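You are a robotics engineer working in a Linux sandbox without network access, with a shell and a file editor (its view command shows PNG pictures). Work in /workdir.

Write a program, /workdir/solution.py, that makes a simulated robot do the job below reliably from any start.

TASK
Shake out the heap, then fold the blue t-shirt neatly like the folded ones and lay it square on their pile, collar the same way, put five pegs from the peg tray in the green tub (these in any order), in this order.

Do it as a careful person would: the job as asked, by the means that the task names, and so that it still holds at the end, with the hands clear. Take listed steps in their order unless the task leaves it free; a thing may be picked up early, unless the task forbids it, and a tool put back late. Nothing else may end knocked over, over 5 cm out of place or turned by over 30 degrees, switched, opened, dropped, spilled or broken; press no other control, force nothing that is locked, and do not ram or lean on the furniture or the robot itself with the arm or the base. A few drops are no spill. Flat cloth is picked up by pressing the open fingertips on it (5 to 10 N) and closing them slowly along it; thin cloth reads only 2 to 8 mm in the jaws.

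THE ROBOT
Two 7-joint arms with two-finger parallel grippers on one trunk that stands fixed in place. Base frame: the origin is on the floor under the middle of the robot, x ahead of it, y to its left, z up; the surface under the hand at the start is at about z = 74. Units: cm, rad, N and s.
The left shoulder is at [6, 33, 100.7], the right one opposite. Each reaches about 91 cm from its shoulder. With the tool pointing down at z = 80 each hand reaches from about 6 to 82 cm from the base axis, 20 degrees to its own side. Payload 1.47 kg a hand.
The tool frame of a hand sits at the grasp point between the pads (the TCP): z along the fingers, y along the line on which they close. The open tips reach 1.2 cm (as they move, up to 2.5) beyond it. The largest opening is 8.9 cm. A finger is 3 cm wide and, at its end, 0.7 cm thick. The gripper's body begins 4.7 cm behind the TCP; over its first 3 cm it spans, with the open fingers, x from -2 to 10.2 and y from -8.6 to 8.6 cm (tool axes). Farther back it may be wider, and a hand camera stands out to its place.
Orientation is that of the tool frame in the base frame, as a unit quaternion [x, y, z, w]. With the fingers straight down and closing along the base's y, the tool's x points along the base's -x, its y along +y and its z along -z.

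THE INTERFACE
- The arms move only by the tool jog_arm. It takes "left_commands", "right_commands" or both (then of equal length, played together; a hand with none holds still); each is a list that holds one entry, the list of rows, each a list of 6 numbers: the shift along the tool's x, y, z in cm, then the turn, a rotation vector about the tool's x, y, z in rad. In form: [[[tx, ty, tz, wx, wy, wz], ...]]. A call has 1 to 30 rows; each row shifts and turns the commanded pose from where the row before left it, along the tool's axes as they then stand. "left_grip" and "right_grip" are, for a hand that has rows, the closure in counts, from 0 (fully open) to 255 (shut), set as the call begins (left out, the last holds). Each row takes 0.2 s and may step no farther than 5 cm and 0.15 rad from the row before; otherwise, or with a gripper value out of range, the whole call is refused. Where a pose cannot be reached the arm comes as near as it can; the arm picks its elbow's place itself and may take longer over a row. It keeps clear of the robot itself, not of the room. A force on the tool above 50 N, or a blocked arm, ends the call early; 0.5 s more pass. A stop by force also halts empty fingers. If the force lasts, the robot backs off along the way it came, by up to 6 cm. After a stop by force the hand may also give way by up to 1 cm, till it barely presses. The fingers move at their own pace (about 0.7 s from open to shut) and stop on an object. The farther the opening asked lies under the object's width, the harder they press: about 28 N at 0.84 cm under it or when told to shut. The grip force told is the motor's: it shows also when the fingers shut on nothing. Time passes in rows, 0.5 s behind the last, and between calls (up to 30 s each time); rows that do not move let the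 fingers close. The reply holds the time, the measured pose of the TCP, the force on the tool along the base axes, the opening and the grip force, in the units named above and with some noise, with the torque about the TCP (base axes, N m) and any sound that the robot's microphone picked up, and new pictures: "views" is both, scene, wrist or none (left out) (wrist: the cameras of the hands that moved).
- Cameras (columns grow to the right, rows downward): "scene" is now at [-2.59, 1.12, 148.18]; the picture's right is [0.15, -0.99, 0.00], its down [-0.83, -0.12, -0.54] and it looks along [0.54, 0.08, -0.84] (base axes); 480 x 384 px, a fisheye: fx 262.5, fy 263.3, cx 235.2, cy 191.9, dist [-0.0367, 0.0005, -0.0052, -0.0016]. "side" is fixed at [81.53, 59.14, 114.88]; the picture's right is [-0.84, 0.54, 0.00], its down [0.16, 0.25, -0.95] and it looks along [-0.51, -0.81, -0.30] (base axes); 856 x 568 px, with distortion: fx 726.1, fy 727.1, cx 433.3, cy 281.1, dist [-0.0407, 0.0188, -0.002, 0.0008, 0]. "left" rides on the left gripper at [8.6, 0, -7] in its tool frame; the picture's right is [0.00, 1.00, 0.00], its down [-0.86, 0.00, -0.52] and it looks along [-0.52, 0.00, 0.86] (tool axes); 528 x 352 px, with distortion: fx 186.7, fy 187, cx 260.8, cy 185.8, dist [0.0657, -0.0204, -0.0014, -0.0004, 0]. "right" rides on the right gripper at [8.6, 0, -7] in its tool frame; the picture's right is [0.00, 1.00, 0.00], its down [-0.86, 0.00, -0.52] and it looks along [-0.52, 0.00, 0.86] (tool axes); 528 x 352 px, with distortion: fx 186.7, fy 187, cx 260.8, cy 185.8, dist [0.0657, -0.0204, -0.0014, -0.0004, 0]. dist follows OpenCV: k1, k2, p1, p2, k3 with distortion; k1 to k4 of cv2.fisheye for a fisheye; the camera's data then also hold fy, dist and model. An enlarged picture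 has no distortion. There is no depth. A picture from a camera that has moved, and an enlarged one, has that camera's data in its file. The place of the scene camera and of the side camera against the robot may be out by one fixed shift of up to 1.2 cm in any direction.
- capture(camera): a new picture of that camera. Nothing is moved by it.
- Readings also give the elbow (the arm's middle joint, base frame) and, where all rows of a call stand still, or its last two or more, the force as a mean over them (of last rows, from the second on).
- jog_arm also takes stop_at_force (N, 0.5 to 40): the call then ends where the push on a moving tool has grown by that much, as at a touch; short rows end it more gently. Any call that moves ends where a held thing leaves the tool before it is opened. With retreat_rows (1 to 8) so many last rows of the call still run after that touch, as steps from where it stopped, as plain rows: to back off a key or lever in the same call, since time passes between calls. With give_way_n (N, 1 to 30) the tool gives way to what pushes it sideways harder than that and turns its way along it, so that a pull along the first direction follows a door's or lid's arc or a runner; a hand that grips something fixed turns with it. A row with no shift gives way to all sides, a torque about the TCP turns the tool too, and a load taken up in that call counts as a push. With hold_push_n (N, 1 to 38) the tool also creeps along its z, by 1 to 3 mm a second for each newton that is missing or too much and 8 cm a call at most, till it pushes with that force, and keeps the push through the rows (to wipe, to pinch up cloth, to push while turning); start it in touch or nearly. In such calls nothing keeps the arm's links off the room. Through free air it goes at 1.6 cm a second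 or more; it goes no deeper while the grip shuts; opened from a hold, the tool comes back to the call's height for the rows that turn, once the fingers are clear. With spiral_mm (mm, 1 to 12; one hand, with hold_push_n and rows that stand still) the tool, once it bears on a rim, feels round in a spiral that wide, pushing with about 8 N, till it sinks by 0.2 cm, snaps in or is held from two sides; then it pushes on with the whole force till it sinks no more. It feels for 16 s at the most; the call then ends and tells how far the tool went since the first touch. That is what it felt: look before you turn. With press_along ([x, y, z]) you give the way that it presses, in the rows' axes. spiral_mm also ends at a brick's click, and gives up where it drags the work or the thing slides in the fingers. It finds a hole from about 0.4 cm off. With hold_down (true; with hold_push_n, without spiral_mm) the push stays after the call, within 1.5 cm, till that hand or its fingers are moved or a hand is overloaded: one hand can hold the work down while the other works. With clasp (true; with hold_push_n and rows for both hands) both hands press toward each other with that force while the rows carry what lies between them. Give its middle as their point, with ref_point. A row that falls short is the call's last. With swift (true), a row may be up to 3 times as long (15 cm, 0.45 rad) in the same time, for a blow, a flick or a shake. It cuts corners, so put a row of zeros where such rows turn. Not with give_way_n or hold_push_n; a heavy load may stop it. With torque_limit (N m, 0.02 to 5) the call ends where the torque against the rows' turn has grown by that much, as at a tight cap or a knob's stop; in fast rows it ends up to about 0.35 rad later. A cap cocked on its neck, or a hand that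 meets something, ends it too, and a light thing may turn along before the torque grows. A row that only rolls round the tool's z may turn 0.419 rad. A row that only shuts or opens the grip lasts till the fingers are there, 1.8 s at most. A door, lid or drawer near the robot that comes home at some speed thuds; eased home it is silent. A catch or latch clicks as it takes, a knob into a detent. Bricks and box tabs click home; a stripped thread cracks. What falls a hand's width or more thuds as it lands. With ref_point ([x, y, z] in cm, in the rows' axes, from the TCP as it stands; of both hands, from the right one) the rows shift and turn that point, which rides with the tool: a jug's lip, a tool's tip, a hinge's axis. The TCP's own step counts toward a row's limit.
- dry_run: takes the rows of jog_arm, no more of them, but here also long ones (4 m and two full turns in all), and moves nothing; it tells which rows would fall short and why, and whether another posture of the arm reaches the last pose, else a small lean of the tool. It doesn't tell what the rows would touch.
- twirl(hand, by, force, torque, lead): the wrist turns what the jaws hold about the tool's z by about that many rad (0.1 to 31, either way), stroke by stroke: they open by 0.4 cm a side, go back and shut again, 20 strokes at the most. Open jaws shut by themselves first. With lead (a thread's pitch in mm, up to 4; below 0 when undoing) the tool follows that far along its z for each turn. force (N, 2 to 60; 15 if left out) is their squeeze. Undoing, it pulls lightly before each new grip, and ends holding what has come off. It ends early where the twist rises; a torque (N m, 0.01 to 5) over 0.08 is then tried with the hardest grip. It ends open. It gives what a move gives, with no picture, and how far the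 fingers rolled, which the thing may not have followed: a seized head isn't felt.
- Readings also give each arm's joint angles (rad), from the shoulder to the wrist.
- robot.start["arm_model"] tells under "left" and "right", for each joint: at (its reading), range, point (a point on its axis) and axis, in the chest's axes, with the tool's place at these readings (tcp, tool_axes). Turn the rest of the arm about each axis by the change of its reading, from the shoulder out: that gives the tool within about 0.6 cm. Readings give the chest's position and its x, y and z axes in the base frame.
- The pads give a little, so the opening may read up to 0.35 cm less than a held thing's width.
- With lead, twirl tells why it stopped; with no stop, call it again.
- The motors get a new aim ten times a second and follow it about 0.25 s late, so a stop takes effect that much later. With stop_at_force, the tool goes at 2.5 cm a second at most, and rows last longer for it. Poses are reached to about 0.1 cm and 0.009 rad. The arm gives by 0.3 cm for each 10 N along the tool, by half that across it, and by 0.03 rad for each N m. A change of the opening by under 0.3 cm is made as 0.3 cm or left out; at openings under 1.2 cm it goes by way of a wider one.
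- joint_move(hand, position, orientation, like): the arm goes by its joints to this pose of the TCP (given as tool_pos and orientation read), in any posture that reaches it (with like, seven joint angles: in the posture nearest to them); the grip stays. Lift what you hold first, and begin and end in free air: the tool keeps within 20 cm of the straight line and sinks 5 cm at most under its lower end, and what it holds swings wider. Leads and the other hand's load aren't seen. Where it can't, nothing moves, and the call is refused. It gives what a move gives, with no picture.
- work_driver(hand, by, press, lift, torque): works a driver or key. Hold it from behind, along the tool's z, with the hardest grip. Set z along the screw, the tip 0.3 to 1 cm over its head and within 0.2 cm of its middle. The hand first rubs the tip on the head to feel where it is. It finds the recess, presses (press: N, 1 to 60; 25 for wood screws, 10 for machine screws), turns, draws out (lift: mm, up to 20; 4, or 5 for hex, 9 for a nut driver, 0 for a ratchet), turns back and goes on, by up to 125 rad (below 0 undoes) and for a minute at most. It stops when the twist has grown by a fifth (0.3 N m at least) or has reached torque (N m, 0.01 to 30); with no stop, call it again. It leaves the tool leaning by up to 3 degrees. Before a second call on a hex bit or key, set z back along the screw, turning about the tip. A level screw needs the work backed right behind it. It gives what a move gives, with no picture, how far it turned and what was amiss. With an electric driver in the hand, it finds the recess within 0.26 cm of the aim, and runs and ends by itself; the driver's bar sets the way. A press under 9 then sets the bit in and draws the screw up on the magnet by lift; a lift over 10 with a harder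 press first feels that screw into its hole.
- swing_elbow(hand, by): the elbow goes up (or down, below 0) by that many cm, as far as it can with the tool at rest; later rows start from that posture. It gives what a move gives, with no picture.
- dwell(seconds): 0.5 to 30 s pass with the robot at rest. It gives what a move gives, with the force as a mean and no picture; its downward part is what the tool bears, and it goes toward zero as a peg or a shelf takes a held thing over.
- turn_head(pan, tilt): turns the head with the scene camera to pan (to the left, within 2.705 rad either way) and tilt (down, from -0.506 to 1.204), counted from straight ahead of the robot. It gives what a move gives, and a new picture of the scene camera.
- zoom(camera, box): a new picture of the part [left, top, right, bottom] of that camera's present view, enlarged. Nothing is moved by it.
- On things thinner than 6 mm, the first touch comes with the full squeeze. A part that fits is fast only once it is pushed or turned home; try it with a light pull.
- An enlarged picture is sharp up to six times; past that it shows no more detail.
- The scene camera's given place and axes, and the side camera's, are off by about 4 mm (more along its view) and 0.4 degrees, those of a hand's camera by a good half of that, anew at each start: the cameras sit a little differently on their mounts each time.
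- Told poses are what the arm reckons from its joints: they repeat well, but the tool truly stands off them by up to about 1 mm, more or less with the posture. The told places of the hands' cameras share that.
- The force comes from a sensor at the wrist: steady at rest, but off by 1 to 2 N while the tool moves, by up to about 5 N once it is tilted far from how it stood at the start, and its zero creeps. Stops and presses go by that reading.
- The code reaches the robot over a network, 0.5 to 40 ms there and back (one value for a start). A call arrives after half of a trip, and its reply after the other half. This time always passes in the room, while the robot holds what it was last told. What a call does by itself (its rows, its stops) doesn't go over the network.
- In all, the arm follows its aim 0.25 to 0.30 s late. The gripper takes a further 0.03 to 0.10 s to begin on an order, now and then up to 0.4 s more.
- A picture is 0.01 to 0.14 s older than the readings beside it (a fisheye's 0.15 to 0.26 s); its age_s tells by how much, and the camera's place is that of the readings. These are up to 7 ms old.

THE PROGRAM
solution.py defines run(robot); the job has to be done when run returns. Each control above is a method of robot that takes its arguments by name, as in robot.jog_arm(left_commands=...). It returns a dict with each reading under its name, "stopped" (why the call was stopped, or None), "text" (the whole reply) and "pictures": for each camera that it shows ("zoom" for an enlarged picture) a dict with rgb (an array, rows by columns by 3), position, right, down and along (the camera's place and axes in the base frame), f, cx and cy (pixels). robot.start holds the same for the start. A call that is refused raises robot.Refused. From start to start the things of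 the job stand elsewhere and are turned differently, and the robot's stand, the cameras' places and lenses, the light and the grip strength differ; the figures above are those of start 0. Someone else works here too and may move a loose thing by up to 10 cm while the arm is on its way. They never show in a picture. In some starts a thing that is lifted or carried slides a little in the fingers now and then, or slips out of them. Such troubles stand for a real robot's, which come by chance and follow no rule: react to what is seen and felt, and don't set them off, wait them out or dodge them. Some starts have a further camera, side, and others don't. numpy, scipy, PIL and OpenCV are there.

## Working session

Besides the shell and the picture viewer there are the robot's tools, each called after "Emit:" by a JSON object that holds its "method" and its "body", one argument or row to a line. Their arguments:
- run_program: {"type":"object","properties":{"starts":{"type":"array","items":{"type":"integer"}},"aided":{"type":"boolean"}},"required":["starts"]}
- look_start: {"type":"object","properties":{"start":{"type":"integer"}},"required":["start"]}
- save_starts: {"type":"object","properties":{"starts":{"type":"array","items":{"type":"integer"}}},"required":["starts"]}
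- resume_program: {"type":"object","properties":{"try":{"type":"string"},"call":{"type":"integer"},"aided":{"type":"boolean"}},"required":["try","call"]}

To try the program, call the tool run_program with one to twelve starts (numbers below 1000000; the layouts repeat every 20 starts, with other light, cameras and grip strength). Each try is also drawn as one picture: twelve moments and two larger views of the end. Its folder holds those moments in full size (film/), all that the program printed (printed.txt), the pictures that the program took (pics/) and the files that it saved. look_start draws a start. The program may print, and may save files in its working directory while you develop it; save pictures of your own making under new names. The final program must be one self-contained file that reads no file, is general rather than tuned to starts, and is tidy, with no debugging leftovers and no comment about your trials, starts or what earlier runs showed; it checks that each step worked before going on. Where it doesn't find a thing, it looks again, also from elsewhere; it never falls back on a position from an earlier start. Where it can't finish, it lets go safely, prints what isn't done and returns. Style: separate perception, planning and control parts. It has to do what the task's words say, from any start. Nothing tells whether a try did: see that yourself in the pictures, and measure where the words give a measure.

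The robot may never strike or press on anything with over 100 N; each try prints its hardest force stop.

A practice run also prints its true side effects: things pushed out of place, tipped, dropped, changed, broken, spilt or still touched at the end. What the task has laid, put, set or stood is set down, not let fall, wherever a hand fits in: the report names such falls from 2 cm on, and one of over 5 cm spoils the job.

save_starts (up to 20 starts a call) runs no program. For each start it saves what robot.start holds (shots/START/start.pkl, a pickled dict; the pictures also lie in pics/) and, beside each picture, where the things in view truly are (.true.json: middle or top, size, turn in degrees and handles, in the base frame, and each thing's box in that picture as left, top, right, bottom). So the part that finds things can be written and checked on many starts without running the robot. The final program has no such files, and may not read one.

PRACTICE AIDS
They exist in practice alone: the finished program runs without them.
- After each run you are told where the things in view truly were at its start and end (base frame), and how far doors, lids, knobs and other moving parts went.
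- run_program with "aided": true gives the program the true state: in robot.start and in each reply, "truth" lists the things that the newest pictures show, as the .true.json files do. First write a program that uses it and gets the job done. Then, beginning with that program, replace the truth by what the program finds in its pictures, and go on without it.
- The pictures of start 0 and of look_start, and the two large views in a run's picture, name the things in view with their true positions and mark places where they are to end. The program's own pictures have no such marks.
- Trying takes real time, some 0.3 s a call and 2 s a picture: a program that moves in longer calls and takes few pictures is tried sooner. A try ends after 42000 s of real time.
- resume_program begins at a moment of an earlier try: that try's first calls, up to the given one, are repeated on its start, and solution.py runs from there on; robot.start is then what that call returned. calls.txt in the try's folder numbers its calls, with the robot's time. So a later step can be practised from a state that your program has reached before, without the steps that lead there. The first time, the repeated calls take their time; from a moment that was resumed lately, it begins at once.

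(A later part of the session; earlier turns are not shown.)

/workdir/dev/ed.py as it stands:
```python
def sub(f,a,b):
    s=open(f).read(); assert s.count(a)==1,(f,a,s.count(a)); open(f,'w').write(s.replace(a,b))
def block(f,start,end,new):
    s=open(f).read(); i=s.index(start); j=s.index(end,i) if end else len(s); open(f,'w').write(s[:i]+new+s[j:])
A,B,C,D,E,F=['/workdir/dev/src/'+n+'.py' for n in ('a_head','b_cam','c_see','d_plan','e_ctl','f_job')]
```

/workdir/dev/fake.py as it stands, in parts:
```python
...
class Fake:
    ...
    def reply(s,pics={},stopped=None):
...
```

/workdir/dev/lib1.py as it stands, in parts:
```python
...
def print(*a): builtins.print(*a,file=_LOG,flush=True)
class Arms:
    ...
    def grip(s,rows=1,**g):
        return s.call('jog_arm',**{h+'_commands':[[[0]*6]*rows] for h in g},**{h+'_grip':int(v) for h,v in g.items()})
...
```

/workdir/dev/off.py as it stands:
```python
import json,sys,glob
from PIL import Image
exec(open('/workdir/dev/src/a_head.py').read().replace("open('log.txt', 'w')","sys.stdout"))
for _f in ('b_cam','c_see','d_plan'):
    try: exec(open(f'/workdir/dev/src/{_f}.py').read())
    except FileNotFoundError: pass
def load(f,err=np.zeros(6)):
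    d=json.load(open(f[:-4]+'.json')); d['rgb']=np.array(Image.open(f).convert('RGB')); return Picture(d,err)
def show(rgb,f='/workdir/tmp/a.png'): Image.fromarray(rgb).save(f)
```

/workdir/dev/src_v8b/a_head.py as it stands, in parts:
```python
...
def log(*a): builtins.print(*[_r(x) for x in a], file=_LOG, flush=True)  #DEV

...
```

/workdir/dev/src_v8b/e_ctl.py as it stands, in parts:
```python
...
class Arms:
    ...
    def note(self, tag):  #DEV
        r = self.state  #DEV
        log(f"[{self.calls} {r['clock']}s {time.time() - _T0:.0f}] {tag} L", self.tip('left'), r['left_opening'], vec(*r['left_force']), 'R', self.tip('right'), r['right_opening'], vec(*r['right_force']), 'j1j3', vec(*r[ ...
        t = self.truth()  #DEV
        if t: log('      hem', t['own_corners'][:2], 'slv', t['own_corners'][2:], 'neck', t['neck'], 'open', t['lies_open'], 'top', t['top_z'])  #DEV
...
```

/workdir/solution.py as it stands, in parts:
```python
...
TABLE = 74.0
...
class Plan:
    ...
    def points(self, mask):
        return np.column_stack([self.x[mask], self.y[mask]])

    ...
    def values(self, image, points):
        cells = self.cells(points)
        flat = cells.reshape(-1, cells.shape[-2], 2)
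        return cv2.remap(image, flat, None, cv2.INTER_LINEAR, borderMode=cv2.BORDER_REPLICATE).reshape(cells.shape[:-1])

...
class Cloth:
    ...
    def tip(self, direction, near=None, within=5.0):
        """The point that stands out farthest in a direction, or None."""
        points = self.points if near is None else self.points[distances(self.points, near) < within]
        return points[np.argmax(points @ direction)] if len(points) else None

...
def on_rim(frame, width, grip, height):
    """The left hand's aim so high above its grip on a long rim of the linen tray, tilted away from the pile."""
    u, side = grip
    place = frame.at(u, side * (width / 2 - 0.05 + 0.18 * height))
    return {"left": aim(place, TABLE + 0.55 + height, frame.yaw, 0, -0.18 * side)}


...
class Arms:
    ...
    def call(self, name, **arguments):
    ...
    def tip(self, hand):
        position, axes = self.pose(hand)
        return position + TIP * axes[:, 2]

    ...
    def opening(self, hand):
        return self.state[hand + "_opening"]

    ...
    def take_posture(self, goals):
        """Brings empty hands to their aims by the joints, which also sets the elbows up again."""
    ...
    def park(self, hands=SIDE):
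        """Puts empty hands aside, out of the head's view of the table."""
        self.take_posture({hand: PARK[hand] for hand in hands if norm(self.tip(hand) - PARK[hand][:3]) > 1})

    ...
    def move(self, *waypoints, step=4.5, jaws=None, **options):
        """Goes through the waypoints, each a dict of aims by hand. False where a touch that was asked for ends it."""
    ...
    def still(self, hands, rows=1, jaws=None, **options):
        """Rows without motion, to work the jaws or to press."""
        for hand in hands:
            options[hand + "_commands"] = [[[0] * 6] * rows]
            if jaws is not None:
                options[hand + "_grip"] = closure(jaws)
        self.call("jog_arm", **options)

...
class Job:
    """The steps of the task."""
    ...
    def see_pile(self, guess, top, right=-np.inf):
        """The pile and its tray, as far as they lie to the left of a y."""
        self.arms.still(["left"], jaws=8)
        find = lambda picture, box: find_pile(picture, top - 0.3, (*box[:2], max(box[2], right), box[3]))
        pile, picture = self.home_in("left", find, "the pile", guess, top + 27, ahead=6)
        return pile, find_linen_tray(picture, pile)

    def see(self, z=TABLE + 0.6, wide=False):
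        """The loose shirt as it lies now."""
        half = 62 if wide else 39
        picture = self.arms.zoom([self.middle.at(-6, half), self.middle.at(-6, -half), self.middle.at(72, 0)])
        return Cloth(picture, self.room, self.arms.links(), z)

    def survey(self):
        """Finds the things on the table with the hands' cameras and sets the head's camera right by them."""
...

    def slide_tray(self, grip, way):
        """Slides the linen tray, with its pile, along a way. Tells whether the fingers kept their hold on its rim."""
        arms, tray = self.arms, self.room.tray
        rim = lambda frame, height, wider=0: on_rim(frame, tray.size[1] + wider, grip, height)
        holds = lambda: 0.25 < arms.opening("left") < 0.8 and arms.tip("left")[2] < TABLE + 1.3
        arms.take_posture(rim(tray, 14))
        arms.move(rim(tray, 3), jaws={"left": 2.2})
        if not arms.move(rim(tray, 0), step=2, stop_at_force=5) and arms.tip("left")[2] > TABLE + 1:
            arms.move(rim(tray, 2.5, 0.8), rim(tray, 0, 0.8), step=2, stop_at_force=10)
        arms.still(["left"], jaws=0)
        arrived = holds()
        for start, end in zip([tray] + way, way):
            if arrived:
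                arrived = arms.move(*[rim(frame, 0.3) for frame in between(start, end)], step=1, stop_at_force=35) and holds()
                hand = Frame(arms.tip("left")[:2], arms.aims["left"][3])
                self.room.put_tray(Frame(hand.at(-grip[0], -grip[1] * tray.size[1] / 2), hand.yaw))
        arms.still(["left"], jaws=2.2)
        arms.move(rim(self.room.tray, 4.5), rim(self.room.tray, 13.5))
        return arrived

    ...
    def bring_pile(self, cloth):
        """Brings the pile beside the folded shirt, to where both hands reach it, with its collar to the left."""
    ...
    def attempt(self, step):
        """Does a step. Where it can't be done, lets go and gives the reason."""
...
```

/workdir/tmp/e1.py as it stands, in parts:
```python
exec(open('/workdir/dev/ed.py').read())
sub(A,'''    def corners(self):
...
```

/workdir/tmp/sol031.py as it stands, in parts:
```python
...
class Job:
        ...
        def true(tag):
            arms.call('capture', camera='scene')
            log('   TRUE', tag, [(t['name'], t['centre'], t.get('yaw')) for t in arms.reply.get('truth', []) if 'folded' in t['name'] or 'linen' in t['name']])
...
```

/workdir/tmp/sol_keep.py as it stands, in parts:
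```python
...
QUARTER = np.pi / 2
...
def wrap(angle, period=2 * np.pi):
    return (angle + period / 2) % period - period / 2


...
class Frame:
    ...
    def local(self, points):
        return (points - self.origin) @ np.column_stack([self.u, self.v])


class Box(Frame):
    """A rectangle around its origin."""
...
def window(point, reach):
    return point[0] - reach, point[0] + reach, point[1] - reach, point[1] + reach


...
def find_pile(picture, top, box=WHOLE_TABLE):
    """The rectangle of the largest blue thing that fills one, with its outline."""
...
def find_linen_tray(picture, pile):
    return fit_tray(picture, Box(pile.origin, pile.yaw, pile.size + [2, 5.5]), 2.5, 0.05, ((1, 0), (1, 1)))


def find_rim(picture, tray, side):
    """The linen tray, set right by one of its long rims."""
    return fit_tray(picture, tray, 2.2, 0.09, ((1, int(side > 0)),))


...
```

View /workdir/tmp/a.png

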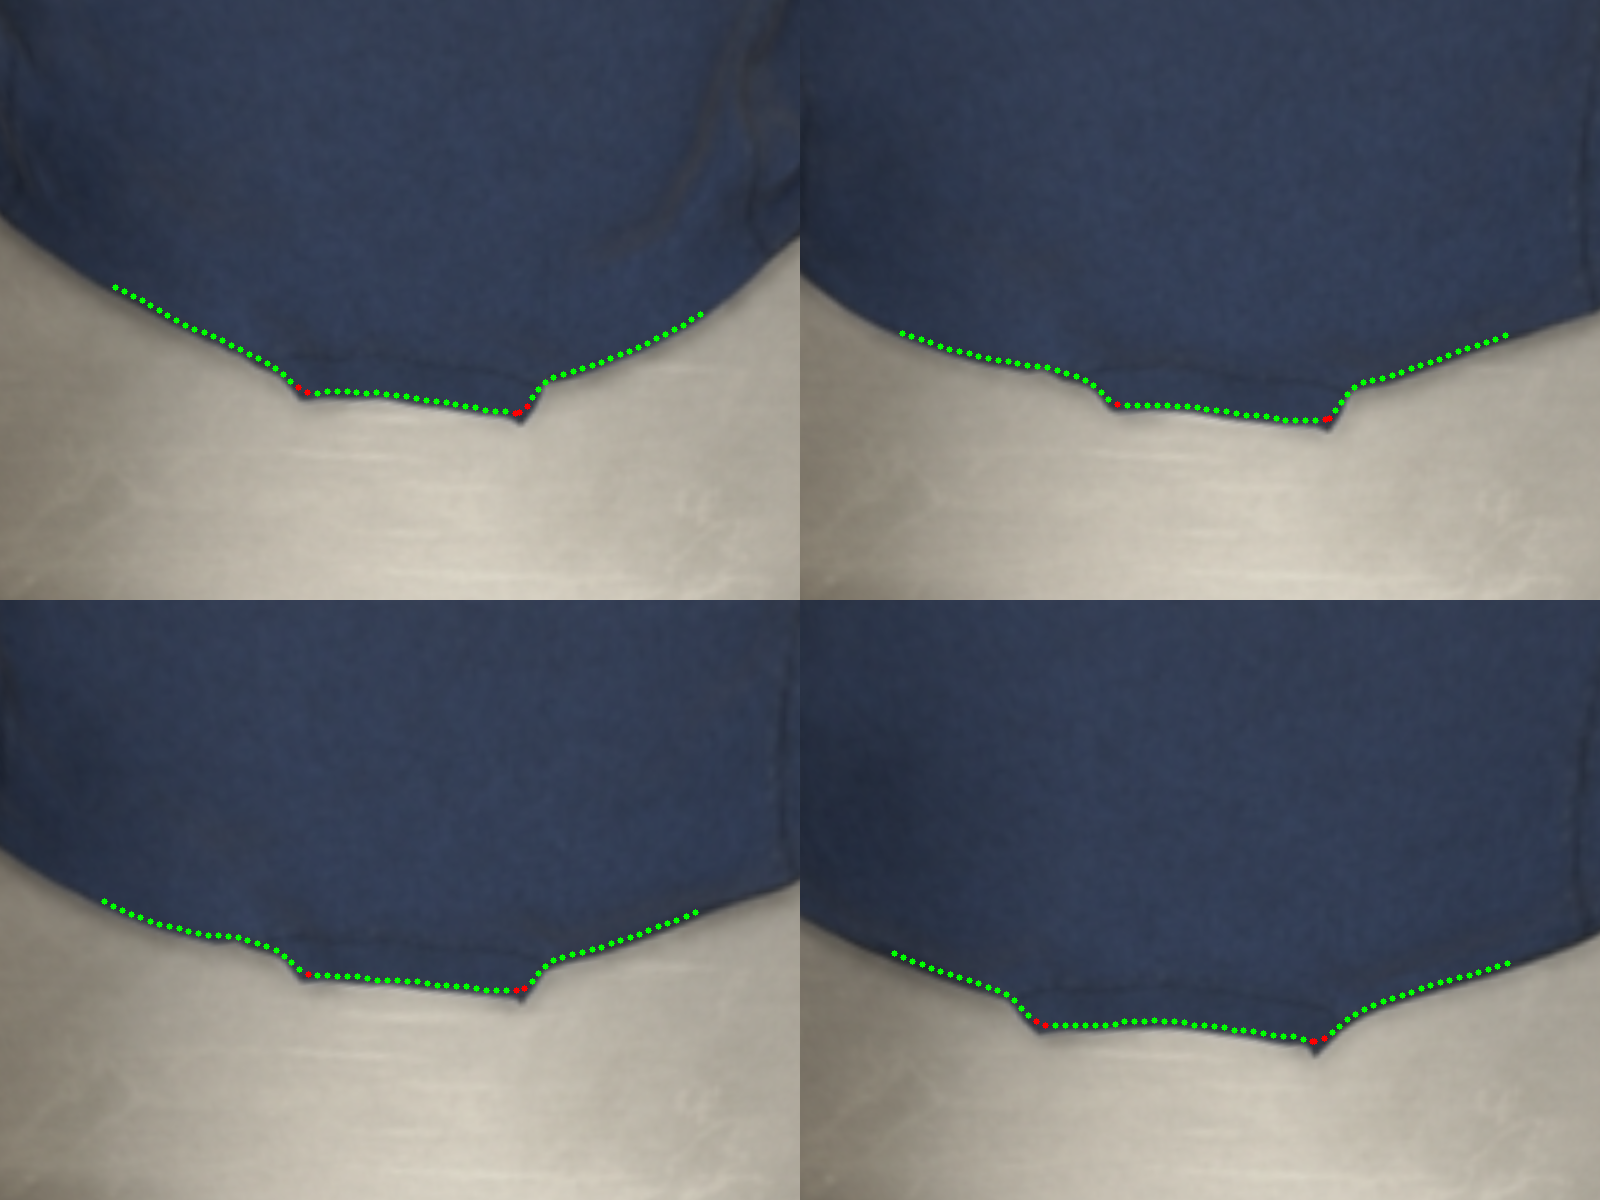

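```bash
cd /workdir; cat > tmp/t10.py <<'EOF'
exec(open('/workdir/dev/off.py').read())
d='runs/046_start207/pics/'; top=78.35
for n,c in (('015',(51,53)),('487',(51,53)),('516',(54,36)),('518',(54,36)),('528',(45,36))):
    p=load(d+n+'_left.png'); b=window(c,26); pile=find_pile(p,top-0.3,(b[0],b[1],max(b[2],17.5),b[3]))
    if c[1]<40: pile=Box(pile.origin,QUARTER+wrap(pile.yaw-QUARTER,np.pi),pile.size)
    t=find_linen_tray(p,pile); print(n,p.place,pile,t,'pile in tray',t.local(pile.origin), find_rim(p,Box(pile.origin,pile.yaw,(36.4,33.6)),-1))
EOF
python3 tmp/t10.py; awk '$2>848 && $2<1075 {printf "%s:%.1f%s ", $1, $2-p, substr($4,1,3)=="joi"?"M":substr($4,1,1)} {p=$2}' runs/046_start207/calls.txt; echo;  awk '$2>240 && $2<420 {printf "%s:%.1f%s ", $1, $2-p, substr($4,1,3)=="joi"?"M":substr($4,1,1)} {p=$2}' runs/046_start200/calls.txt; echo; grep -hE "\] rim|\] slid tray|^   pile|^   seen" runs/044_start1{12,23}/log.txt | cut -c1-150; cat dev/build.sh; grep -n "#DEV" dev/src/e_ctl.py | cut -c1-260
```

```text
015 [ 65.5  53.5 114.8] <[51.3 52.7] 3.1 [34.5 27.2]> <[51.3 53. ] 2.0 [36.5 33.6]> pile in tray [ 0.  -0.3] <[51.3 52.9] 0.8 [36.4 33.6]>
487 [ 65.8  53.3 114.8] <[51.3 52.9] 2.2 [34.5 27.1]> <[51.3 52.9] 2.2 [36.5 33.5]> pile in tray [-0. -0.] <[51.3 53. ] 1.1 [36.4 33.6]>
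516 [ 48.6  49.4 114.8] <[48.6 36.2] 89.8 [34.7 27.2]> <[50.1 36.2] 90.4 [36.7 33.9]> pile in tray [-0.   1.5] <[50.4 36.2] 90.4 [36.4 33.6]>
518 [ 59.   50.5 111.7] <[48.8 36.1] 89.7 [34.7 27.7]> <[51.  36.2] 90.3 [36.7 33.1]> pile in tray [-0.   2.2] <[50.6 36.2] 90.3 [36.4 33.6]>
528 [ 44.6  49.4 114.8] <[42.7 34.9] 89.8 [34.7 27.1]> <[44.  34.9] 90.4 [36.7 34.2]> pile in tray [0.  1.3] <[44.5 34.8] 89.8 [36.4 33.6]>
433:2.8M 434:2.3M 435:0.0z 436:2.1j 437:1.4j 438:0.0c 439:2.2M 440:1.2j 441:1.8j 442:1.2j 443:3.9j 444:11.9j 445:6.2j 446:1.4j 447:1.4j 448:2.8M 449:1.2j 450:1.9j 451:0.9j 452:6.0j 453:5.0j 454:2.1j 455:1.4j 456:2.8M 457:2.0j 458:2.0j 459:1.2j 460:2.7j 461:1.0j 462:1.4j 463:2.2j 464:2.6M 465:0.0c 466:2.3j 467:0.0c 468:2.4M 469:2.0j 470:1.8j 471:2.0j 472:3.0j 473:0.9j 474:1.5j 475:1.2j 476:1.8M 477:0.0c 478:2.9M 479:0.0z 480:2.0M 481:3.1M 482:2.2j 483:1.8j 484:2.2j 485:6.5j 486:3.7j 487:1.2j 488:4.2j 489:5.5j 490:0.9j 491:2.8j 492:1.8j 493:3.7j 494:1.0j 495:3.6M 496:1.4j 497:4.2M 498:0.0c 499:2.1M 500:0.0c 501:3.1M 502:1.9j 503:1.8j 504:1.0j 505:4.6j 506:1.4j 507:1.5j 508:2.9M 509:1.2j 510:0.9j 511:1.2j 512:1.0j 513:1.2j 514:1.5j 515:1.4j 516:2.2M 517:0.1c 518:1.3j 519:0.0c 520:1.7M 521:1.1j 522:1.3j 523:1.8j 524:1.9j 525:1.2j 526:1.4j 527:1.1j 528:3.0M 529:0.0c 530:1.6j 531:0.1c 532:1.8M 533:1.3j 534:1.9j 535:2.7j 536:1.2j 537:1.4j 538:2.1j 539:1.2j 540:2.3M 541:0.0c 542:1.3j 543:0.0c 544:1.7M 545:1.2j 546:1.9j 547:2.7j 548:1.2j 549:1.4j 
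135:2.0M 136:0.0z 137:2.0j 138:1.8M 139:0.0c 140:2.5M 141:1.1j 142:1.8j 143:0.9j 144:3.4j 145:12.0j 146:6.1j 147:0.9j 148:1.5j 149:2.7M 150:1.3j 151:2.5j 152:1.1j 153:5.8j 154:4.8j 155:0.9j 156:1.4j 157:2.7M 158:1.3j 159:1.7j 160:1.2j 161:4.2j 162:0.9j 163:1.4j 164:1.1j 165:2.5M 166:0.0c 167:3.4M 168:0.0z 169:2.1M 170:2.2M 171:2.1j 172:1.8j 173:2.9j 174:7.1j 175:3.7j 176:1.1j 177:4.5j 178:5.5j 179:0.9j 180:2.7j 181:1.1j 182:3.2j 183:1.1j 184:3.5M 185:1.3j 186:4.2M 187:0.0c 188:1.4M 189:0.0c 190:2.2M 191:1.3j 192:1.7j 193:1.2j 194:4.2j 195:1.5j 196:1.5j 197:2.8M 198:1.2j 199:1.7j 200:1.1j 201:5.3j 202:5.8j 203:1.7j 204:1.4j 205:1.8M 206:2.1j 207:2.0j 208:1.1j 
   pile <[52.3 62.6] -0.0 [34.7 27.3]> tray <[52.3 62.8] -1.2 [36.7 34. ]>
[145 267.7s 5830] rim L [37.9 46.1 74.5] 0.48 [-0.1  1.   1.1] R [ 42.  -32.  101.9] 2.4 [0.3 0.3 0.2] j1j3 [-0.3 -0.1] [0. 0.]
[146 271.9s 5844] slid tray L [31.  40.6 74.8] 0.48 [ 1.  -0.1 -4.3] R [ 42.  -32.  101.9] 2.4 [0.1 0.6 0. ] j1j3 [-0.2 -0. ] [0. 0.]
[148 290.1s 5909] slid tray L [72.2 33.4 74.9] 0.48 [ 1.8  0.8 -4.2] R [ 42.1 -32.  101.9] 2.4 [-0.1  0.5 -0.1] j1j3 [0. 0.] [0. 0.]
[154 298.7s 5922] rim L [51.5 63.1 74.6] 0.48 [ 4.5 -2.9  1.1] R [ 42.1 -32.  101.9] 2.4 [-0.1  0.   0.1] j1j3 [-0.3 -0.3] [0. 0.]
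[155 305.1s 5943] slid tray L [41.1 53.3 74.7] 0.45 [ 2.8  1.6 -3.3] R [ 42.1 -32.  101.9] 2.4 [0.1 0.3 0.2] j1j3 [-0.1 -0.4] [0. 0.]
[156 311.0s 5966] slid tray L [37.3 40.9 75. ] 0.45 [ 0.5  1.7 -4. ] R [ 42.1 -32.  101.9] 2.4 [0.1 0.4 0. ] j1j3 [-0.1 -0.2] [0. 0.]
[162 321.9s 5982] rim L [71.  40.3 74.4] 0.45 [-3.7 -0.7  1.1] R [ 42.1 -32.  101.9] 2.4 [0.  0.2 0.3] j1j3 [-0.1 -0. ] [0. 0.]
[163 325.9s 5996] slid tray L [62.4 40.1 74.9] 0.48 [ 2.7  0.2 -5. ] R [ 42.1 -32.  101.9] 2.4 [0.3 0.1 0.1] j1j3 [-0.1 -0.1] [0. 0.]
   pile <[45.9 41.2] 89.3 [35.3 27.5]> tray <[45.4 41.2] 88.9 [36.7 34. ]>
[207 400.9s 7816] rim L [62.3 40.8 74.5] 0.48 [ 0.3 -2.2  0. ] R [ 42.1 -32.  102.1] 0.0 [0.  0.6 0.1] j1j3 [-0.1 -0.1] [0. 0.]
[208 405.0s 7899] slid tray L [71.2 40.4 74.5] 0.45 [-3.4  0.4 -4. ] R [ 42.1 -32.  102.1] 0.0 [0.  0.2 0.2] j1j3 [-0.1 -0.1] [0. 0.]
[214 415.4s 8005] rim L [37.6 41.1 74.6] 0.45 [ 3.2 -0.3  1.5] R [ 42. -32. 102.] 0.0 [-0.2  0.2 -0.3] j1j3 [ 0.  -0.3] [0. 0.]
[215 421.1s 8184] slid tray L [40.7 53.1 74.7] 0.45 [-3.  -3.9  1.9] R [ 42. -32. 102.] 0.0 [-0.2  0.2  0. ] j1j3 [-0.1 -0.4] [0. 0.]
[216 427.6s 8396] slid tray L [51.2 63.3 74.8] 0.45 [-1.3 -3.2 -2.3] R [ 42. -32. 102.] 0.0 [-0.1  0.4  0.2] j1j3 [-0.3 -0.4] [0. 0.]
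[222 438.5s 8469] rim L [72.1 33.3 74.5] 0.48 [-1.1  0.9  0.3] R [ 42. -32. 102.] 0.0 [-0.1  0.   0.4] j1j3 [ 0. -0.] [0. 0.]
[224 456.6s 9021] slid tray L [31.2 40.8 75. ] 0.51 [-0.2  2.  -4.9] R [ 42. -32. 102.] 0.0 [-0.1  0.4  0. ] j1j3 [-0.1 -0.1] [0. 0.]
[225 460.6s 9129] slid tray L [37.9 45.8 74.8] 0.45 [-3.3 -3.8 -2.9] R [ 42. -32. 102.] 0.0 [0.1 0.3 0.3] j1j3 [-0.2 -0.2] [0. 0.]
   seen <[51.3 62.4] 0.0 [35.3 27.5]> guess <[51.3 62.8] -0.4 [36.7 34. ]> rim <[51.3 62.3] -3.3 [36.7 34. ]>
   pile <[57.6 47.6] 5.7 [34.4 27.3]> tray <[57.6 47.8] 4.6 [36.4 33.6]>
[141 256.3s 6261] rim L [45.  29.8 74.6] 0.49 [ 2.8 -1.4  0.6] R [ 42.  -31.9 102. ] 2.32 [-0.1 -0.1  0.7] j1j3 [0.1 0.1] [ 0. -0.]
[142 262.7s 6284] slid tray L [31.  25.7 74.9] 0.49 [ 2.4  0.9 -4.5] R [ 42.  -31.9 102. ] 2.32 [0.  0.  0.4] j1j3 [0.2 0.2] [ 0. -0.]
[144 280.6s 6347] slid tray L [72.  20.1 74.9] 0.52 [ 1.8  2.5 -4.2] R [ 42.  -31.9 102. ] 2.32 [-0.7  0.1  0.3] j1j3 [0.2 0.1] [ 0. -0.]
[150 289.2s 6359] rim L [51.6 49.8 74.6] 0.49 [ 2.5 -1.1  0.1] R [ 42.1 -32.  102. ] 2.32 [-0.2  0.   0.5] j1j3 [-0.2 -0.2] [ 0. -0.]
[151 294.6s 6377] slid tray L [41.4 43.4 74.6] 0.49 [ 2.2  0.7 -3.9] R [ 42.1 -32.  102. ] 2.32 [-0.2 -0.1  0.4] j1j3 [-0.1 -0.2] [ 0. -0.]
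[152 298.4s 6390] slid tray L [37.7 36.5 74.9] 0.49 [ 0.7 -1.5 -4.9] R [ 42.1 -32.  102. ] 2.35 [ 0.  -0.5  0.3] j1j3 [-0.1  0. ] [ 0. -0.]
[158 309.0s 6407] rim L [71.2 35.8 74.4] 0.43 [0.1 0.5 0.2] R [ 42. -32. 102.] 2.32 [-0.3 -0.2  0.1] j1j3 [-0. -0.] [ 0. -0.]
[159 313.9s 6422] slid tray L [62.3 35.9 74.9] 0.49 [-0.9  1.1 -4.6] R [ 42. -32. 102.] 2.32 [-0.2 -0.2  0.3] j1j3 [-0. -0.] [ 0. -0.]
   pile <[45.6 37.5] 89.0 [34.6 27.3]> tray <[45.5 37.6] 88.9 [36.4 33.6]>
[203 388.8s 8046] rim L [62.3 37.1 74.6] 0.49 [ 2.1 -1.2  0.1] R [ 42.1 -32.  102. ] 0.0 [0.  0.  0.3] j1j3 [-0. -0.] [0. 0.]
[204 392.9s 8164] slid tray L [71.2 36.1 74.6] 0.43 [-1.9  1.4 -2.9] R [ 42.1 -32.  102. ] 0.0 [-0.2 -0.2  0.5] j1j3 [-0. -0.] [0. 0.]
[210 402.9s 8302] rim L [37.6 36.7 74.5] 0.49 [ 0.4 -0.2  0.7] R [ 42.1 -32.  102. ] 0.0 [0.  0.  0.1] j1j3 [ 0.  -0.1] [0. 0.]
[211 406.6s 8407] slid tray L [41.3 43.5 74.8] 0.52 [ 0.6  1.  -5.7] R [ 42.1 -32.  102. ] 0.0 [-0.4  0.3 -0.1] j1j3 [ 0.1 -0.3] [0. 0.]
[212 411.9s 8551] slid tray L [51.5 49.7 74.9] 0.49 [ 0.3  1.9 -5.4] R [ 42.1 -32.  102. ] 0.0 [-0.6  0.2  0.1] j1j3 [-0.  -0.3] [0. 0.]
[218 420.3s 8641] rim L [72.2 19.8 74.6] 0.41 [-1.1  1.5  0.7] R [ 42.1 -32.  102. ] 0.0 [-0.3  0.   0.2] j1j3 [0.2 0.1] [0. 0.]
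[220 438.4s 9165] slid tray L [31.2 26.  75. ] 0.49 [ 1.6  3.1 -4.7] R [ 42.1 -32.  102. ] 0.0 [-0.2  0.   0.4] j1j3 [0.1 0.2] [0. 0.]
[221 444.7s 9348] slid tray L [45.  29.6 74.8] 0.43 [-2.1 -1.3 -2.8] R [ 42.1 -32.  102. ] 0.0 [ 0.  -0.2  0.4] j1j3 [0.  0.1] [0. 0.]
   seen <[58.4 46.7] 6.3 [34.6 27.3]> guess <[58.4 46.8] 6.2 [36.4 33.6]> rim <[58.3 47.4] 2.7 [36.4 33.6]>
#!/bin/bash
cd /workdir; cat dev/src/{a_head,b_cam,c_see,d_plan,e_ctl,f_job}.py > solution.py; python3 -m py_compile solution.py && echo built; date
11:        self.calls = 0; self.reply = robot.start  #DEV
18:        self.calls += 1; self.reply = reply  #DEV
19:        if time.time() - _T0 > 12000: raise RuntimeError('DEV time is up')  #DEV
20:        if reply.get('stopped') and 'stop_at_force' not in arguments: log('   STOPPED', name, reply['stopped'])  #DEV
25:    def note(self, tag):  #DEV
26:        r = self.state  #DEV
27:        log(f"[{self.calls} {r['clock']}s {time.time() - _T0:.0f}] {tag} L", self.tip('left'), r['left_opening'], vec(*r['left_force']), 'R', self.tip('right'), r['right_opening'], vec(*r['right_force']), 'j1j3', vec(*r['left_joint angles'])[[0, 2]], vec(*r
28:        t = self.truth()  #DEV
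29:        if t: log('      hem', t['own_corners'][:2], 'slv', t['own_corners'][2:], 'neck', t['neck'], 'open', t['lies_open'], 'top', t['top_z'])  #DEV
30:    def truth(self, name='blue t-shirt'):  #DEV
31:        return next((t for t in self.reply.get('truth', []) if t['name'] == name), None)  #DEV
89:            log('   REFUSED', hand, goal, sys.exc_info()[1])  #DEV
94:        if np.abs(like - reply[hand + '_joint angles']).max() > 1: log('   POSTURE', hand, goal, like, reply[hand + '_joint angles'])  #DEV
170:                if not stopped: log('   SHORT', [(hand, batch[-1][hand][2], self.tip(hand), self.state[hand + '_joint angles']) for hand in hands], [l for l in self.state['text'].split('\n') if 'row' in l])  #DEV
194:        log('   pinch', [(p.hand, p.aim[:2], np.degrees(p.aim[3]), p.lean, p.aim[5]) for p in pinches])  #DEV
204:            self.note('shut')  #DEV
209:            log('   MISS', [p.hand for p in pinches])  #DEV
230:            log('   span', self.span(), 'pull', pull, 'slack', slack)  #DEV
```

```bash
cd /workdir; cat > tmp/e9.py <<'EOF'
exec(open('/workdir/dev/ed.py').read())
sub(F, '''    def slide_tray(self, grip, way):
        """Slides the linen tray, with its pile, along a way. Tells whether the fingers kept their hold on its rim."""
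        arms, tray = self.arms, self.room.tray
        rim = lambda frame, height, wider=0: on_rim(frame, tray.size[1] + wider, grip, height)
        holds = lambda: 0.25 < arms.opening("left") < 0.8 and arms.tip("left")[2] < TABLE + 1.3
        arms.take_posture(rim(tray, 14))
        arms.move(rim(tray, 3), jaws={"left": 2.2})
        if not arms.move(rim(tray, 0), step=2, stop_at_force=5) and arms.tip("left")[2] > TABLE + 1:
            arms.move(rim(tray, 2.5, 0.8), rim(tray, 0, 0.8), step=2, stop_at_force=10)
        arms.still(["left"], jaws=0)
''', '''    def grip_rim(self, grip):
        """Shuts the fingers on a rim of the linen tray. Where the pile is in their way, they first nudge it back."""
        arms, tray = self.arms, self.room.tray
        rim = lambda height, wider=0: on_rim(tray, tray.size[1] + wider, grip, height)
        sinks = lambda force, *way: arms.move(*way, step=2, stop_at_force=force) or arms.tip("left")[2] <= TABLE + 1
        free = grip[1] * tray.local(self.room.pile.origin)[1] < 1
        arms.take_posture(rim(14))
        if free:
            arms.move(rim(3), jaws={"left": 2.2})
            free = sinks(5, rim(0)) or sinks(10, rim(2.5, 0.8), rim(0, 0.8))
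        if not free:
            arms.note('crowded'); log('   offset', tray.local(self.room.pile.origin))  #DEV
            arms.move(rim(6, 5), rim(1.4, 5), jaws={"left": 2.2})
            arms.move(rim(1.4, -1), step=1, stop_at_force=15)
            arms.note('nudged')  #DEV
            sinks(10, rim(1.4, 0.3), rim(0, 0.3))
        arms.still(["left"], jaws=0)

    def slide_tray(self, grip, way):
        """Slides the linen tray, with its pile, along a way. Tells whether the fingers kept their hold on its rim."""
        arms, tray = self.arms, self.room.tray
        rim = lambda frame, height: on_rim(frame, tray.size[1], grip, height)
        holds = lambda: 0.25 < arms.opening("left") < 0.8 and arms.tip("left")[2] < TABLE + 1.3
        self.grip_rim(grip)
''')
EOF
python3 tmp/e9.py; bash dev/build.sh; cat > tmp/traytest.py <<'EOF'

def run(robot):
    job = Job(robot); arms = job.arms
    rng = np.random.default_rng(int(robot.start['pictures']['scene']['rgb'].sum()))
    def tell(tag):
        arms.call('capture', camera='scene')
        T = [t for t in arms.reply['truth'] if t['name'] in ('linen tray', 'folded t-shirt')]
        log('TRUTH', tag, [(t['name'][:3], *[v for k, v in t.items() if k in ('middle', 'centre', 'center', 'turn', 'turn_deg', 'yaw_deg', 'position')]) for t in T])
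    try:
        job.survey(); room = job.room; tell('start')
        for k in range(2):
            cloth = job.see(wide=True); limit = min(cloth.points[:, 1].max(), room.tray.origin[1] - 31)
            cloth.points = cloth.points[cloth.points[:, 1] <= limit]
            job.bring_pile(cloth)
            side, d, look = (-1, 1)[k], rng.choice([1.0, 1.5, 2.0]), rng.random() < 0.6
            log('CASE side', side, 'by', d, 'look', bool(look))
            rim = lambda h, w=0: on_rim(room.tray, room.tray.size[1] + w, (0, side), h)
            arms.take_posture(rim(14)); arms.move(rim(1.4), jaws={'left': 0})
            arms.move(rim(1.4, -2 * (1.9 + d)), step=1, stop_at_force=20); arms.move(rim(1.4), rim(14))
            if look: room.pile = job.see_pile(room.pile, room.top, limit + 3)[0]
            arms.park(); tell('pushed')
            log('RESULT', job.attempt(job.return_tray)); tell('back')
    except Exception:
        import traceback; log(traceback.format_exc())
    raise RuntimeError('end of the tray practice')
EOF
cat tmp/traytest.py >> solution.py; python3 -m py_compile solution.py; python3 - <<'EOF'
import json,glob
f=sorted(glob.glob('/workdir/shots/7/**/*scene*.true.json',recursive=True))[0]
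d=json.load(open(f)); d=d if isinstance(d,list) else list(d.values())[0]
print([t for t in d if 'linen' in t['name'] or 'folded' in t['name']][:2])
EOF
```

```text
built
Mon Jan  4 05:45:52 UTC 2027Traceback (most recent call last):
  File "<stdin>", line 4, in <module>
TypeError: 'float' object is not iterable
```

```bash
cd /workdir; grep -h "folded t-shirt" runs/044_start112/log.txt | tail -1 | cut -c1-900
```

```text
      {'name': 'blue t-shirt', 'centre': [45.5, 39.8, 79.7], 'corners': [[33.8, 56.9, 80.3], [31.8, 22.9, 79.6], [58.3, 24.6, 80.1], [59.1, 56.6, 79.2]], 'top_z': 82.2, 'own_corners': [[44.4, 51.4, 78.6], [57.4, 51.9, 79.4], [40.3, 46.4, 79.3], [44.5, 41.5, 78.5]], 'lies_open': 0.29, 'neck': [45.5, 58.9, 78.9]} [{'name': 'folded t-shirt', 'centre': [45.7, 41.2, 77.4], 'size': [28.6, 37.2, 2.0], 'yaw': -2.0, 'tilt': 0, 'foot_top_z': [76.5, 78.4]}]
```

```bash
cd /workdir; sed -i "s/'turn_deg', 'yaw_deg'/'yaw'/" tmp/traytest.py; bash dev/build.sh; cat tmp/traytest.py >> solution.py
```

```text
built
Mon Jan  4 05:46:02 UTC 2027
```

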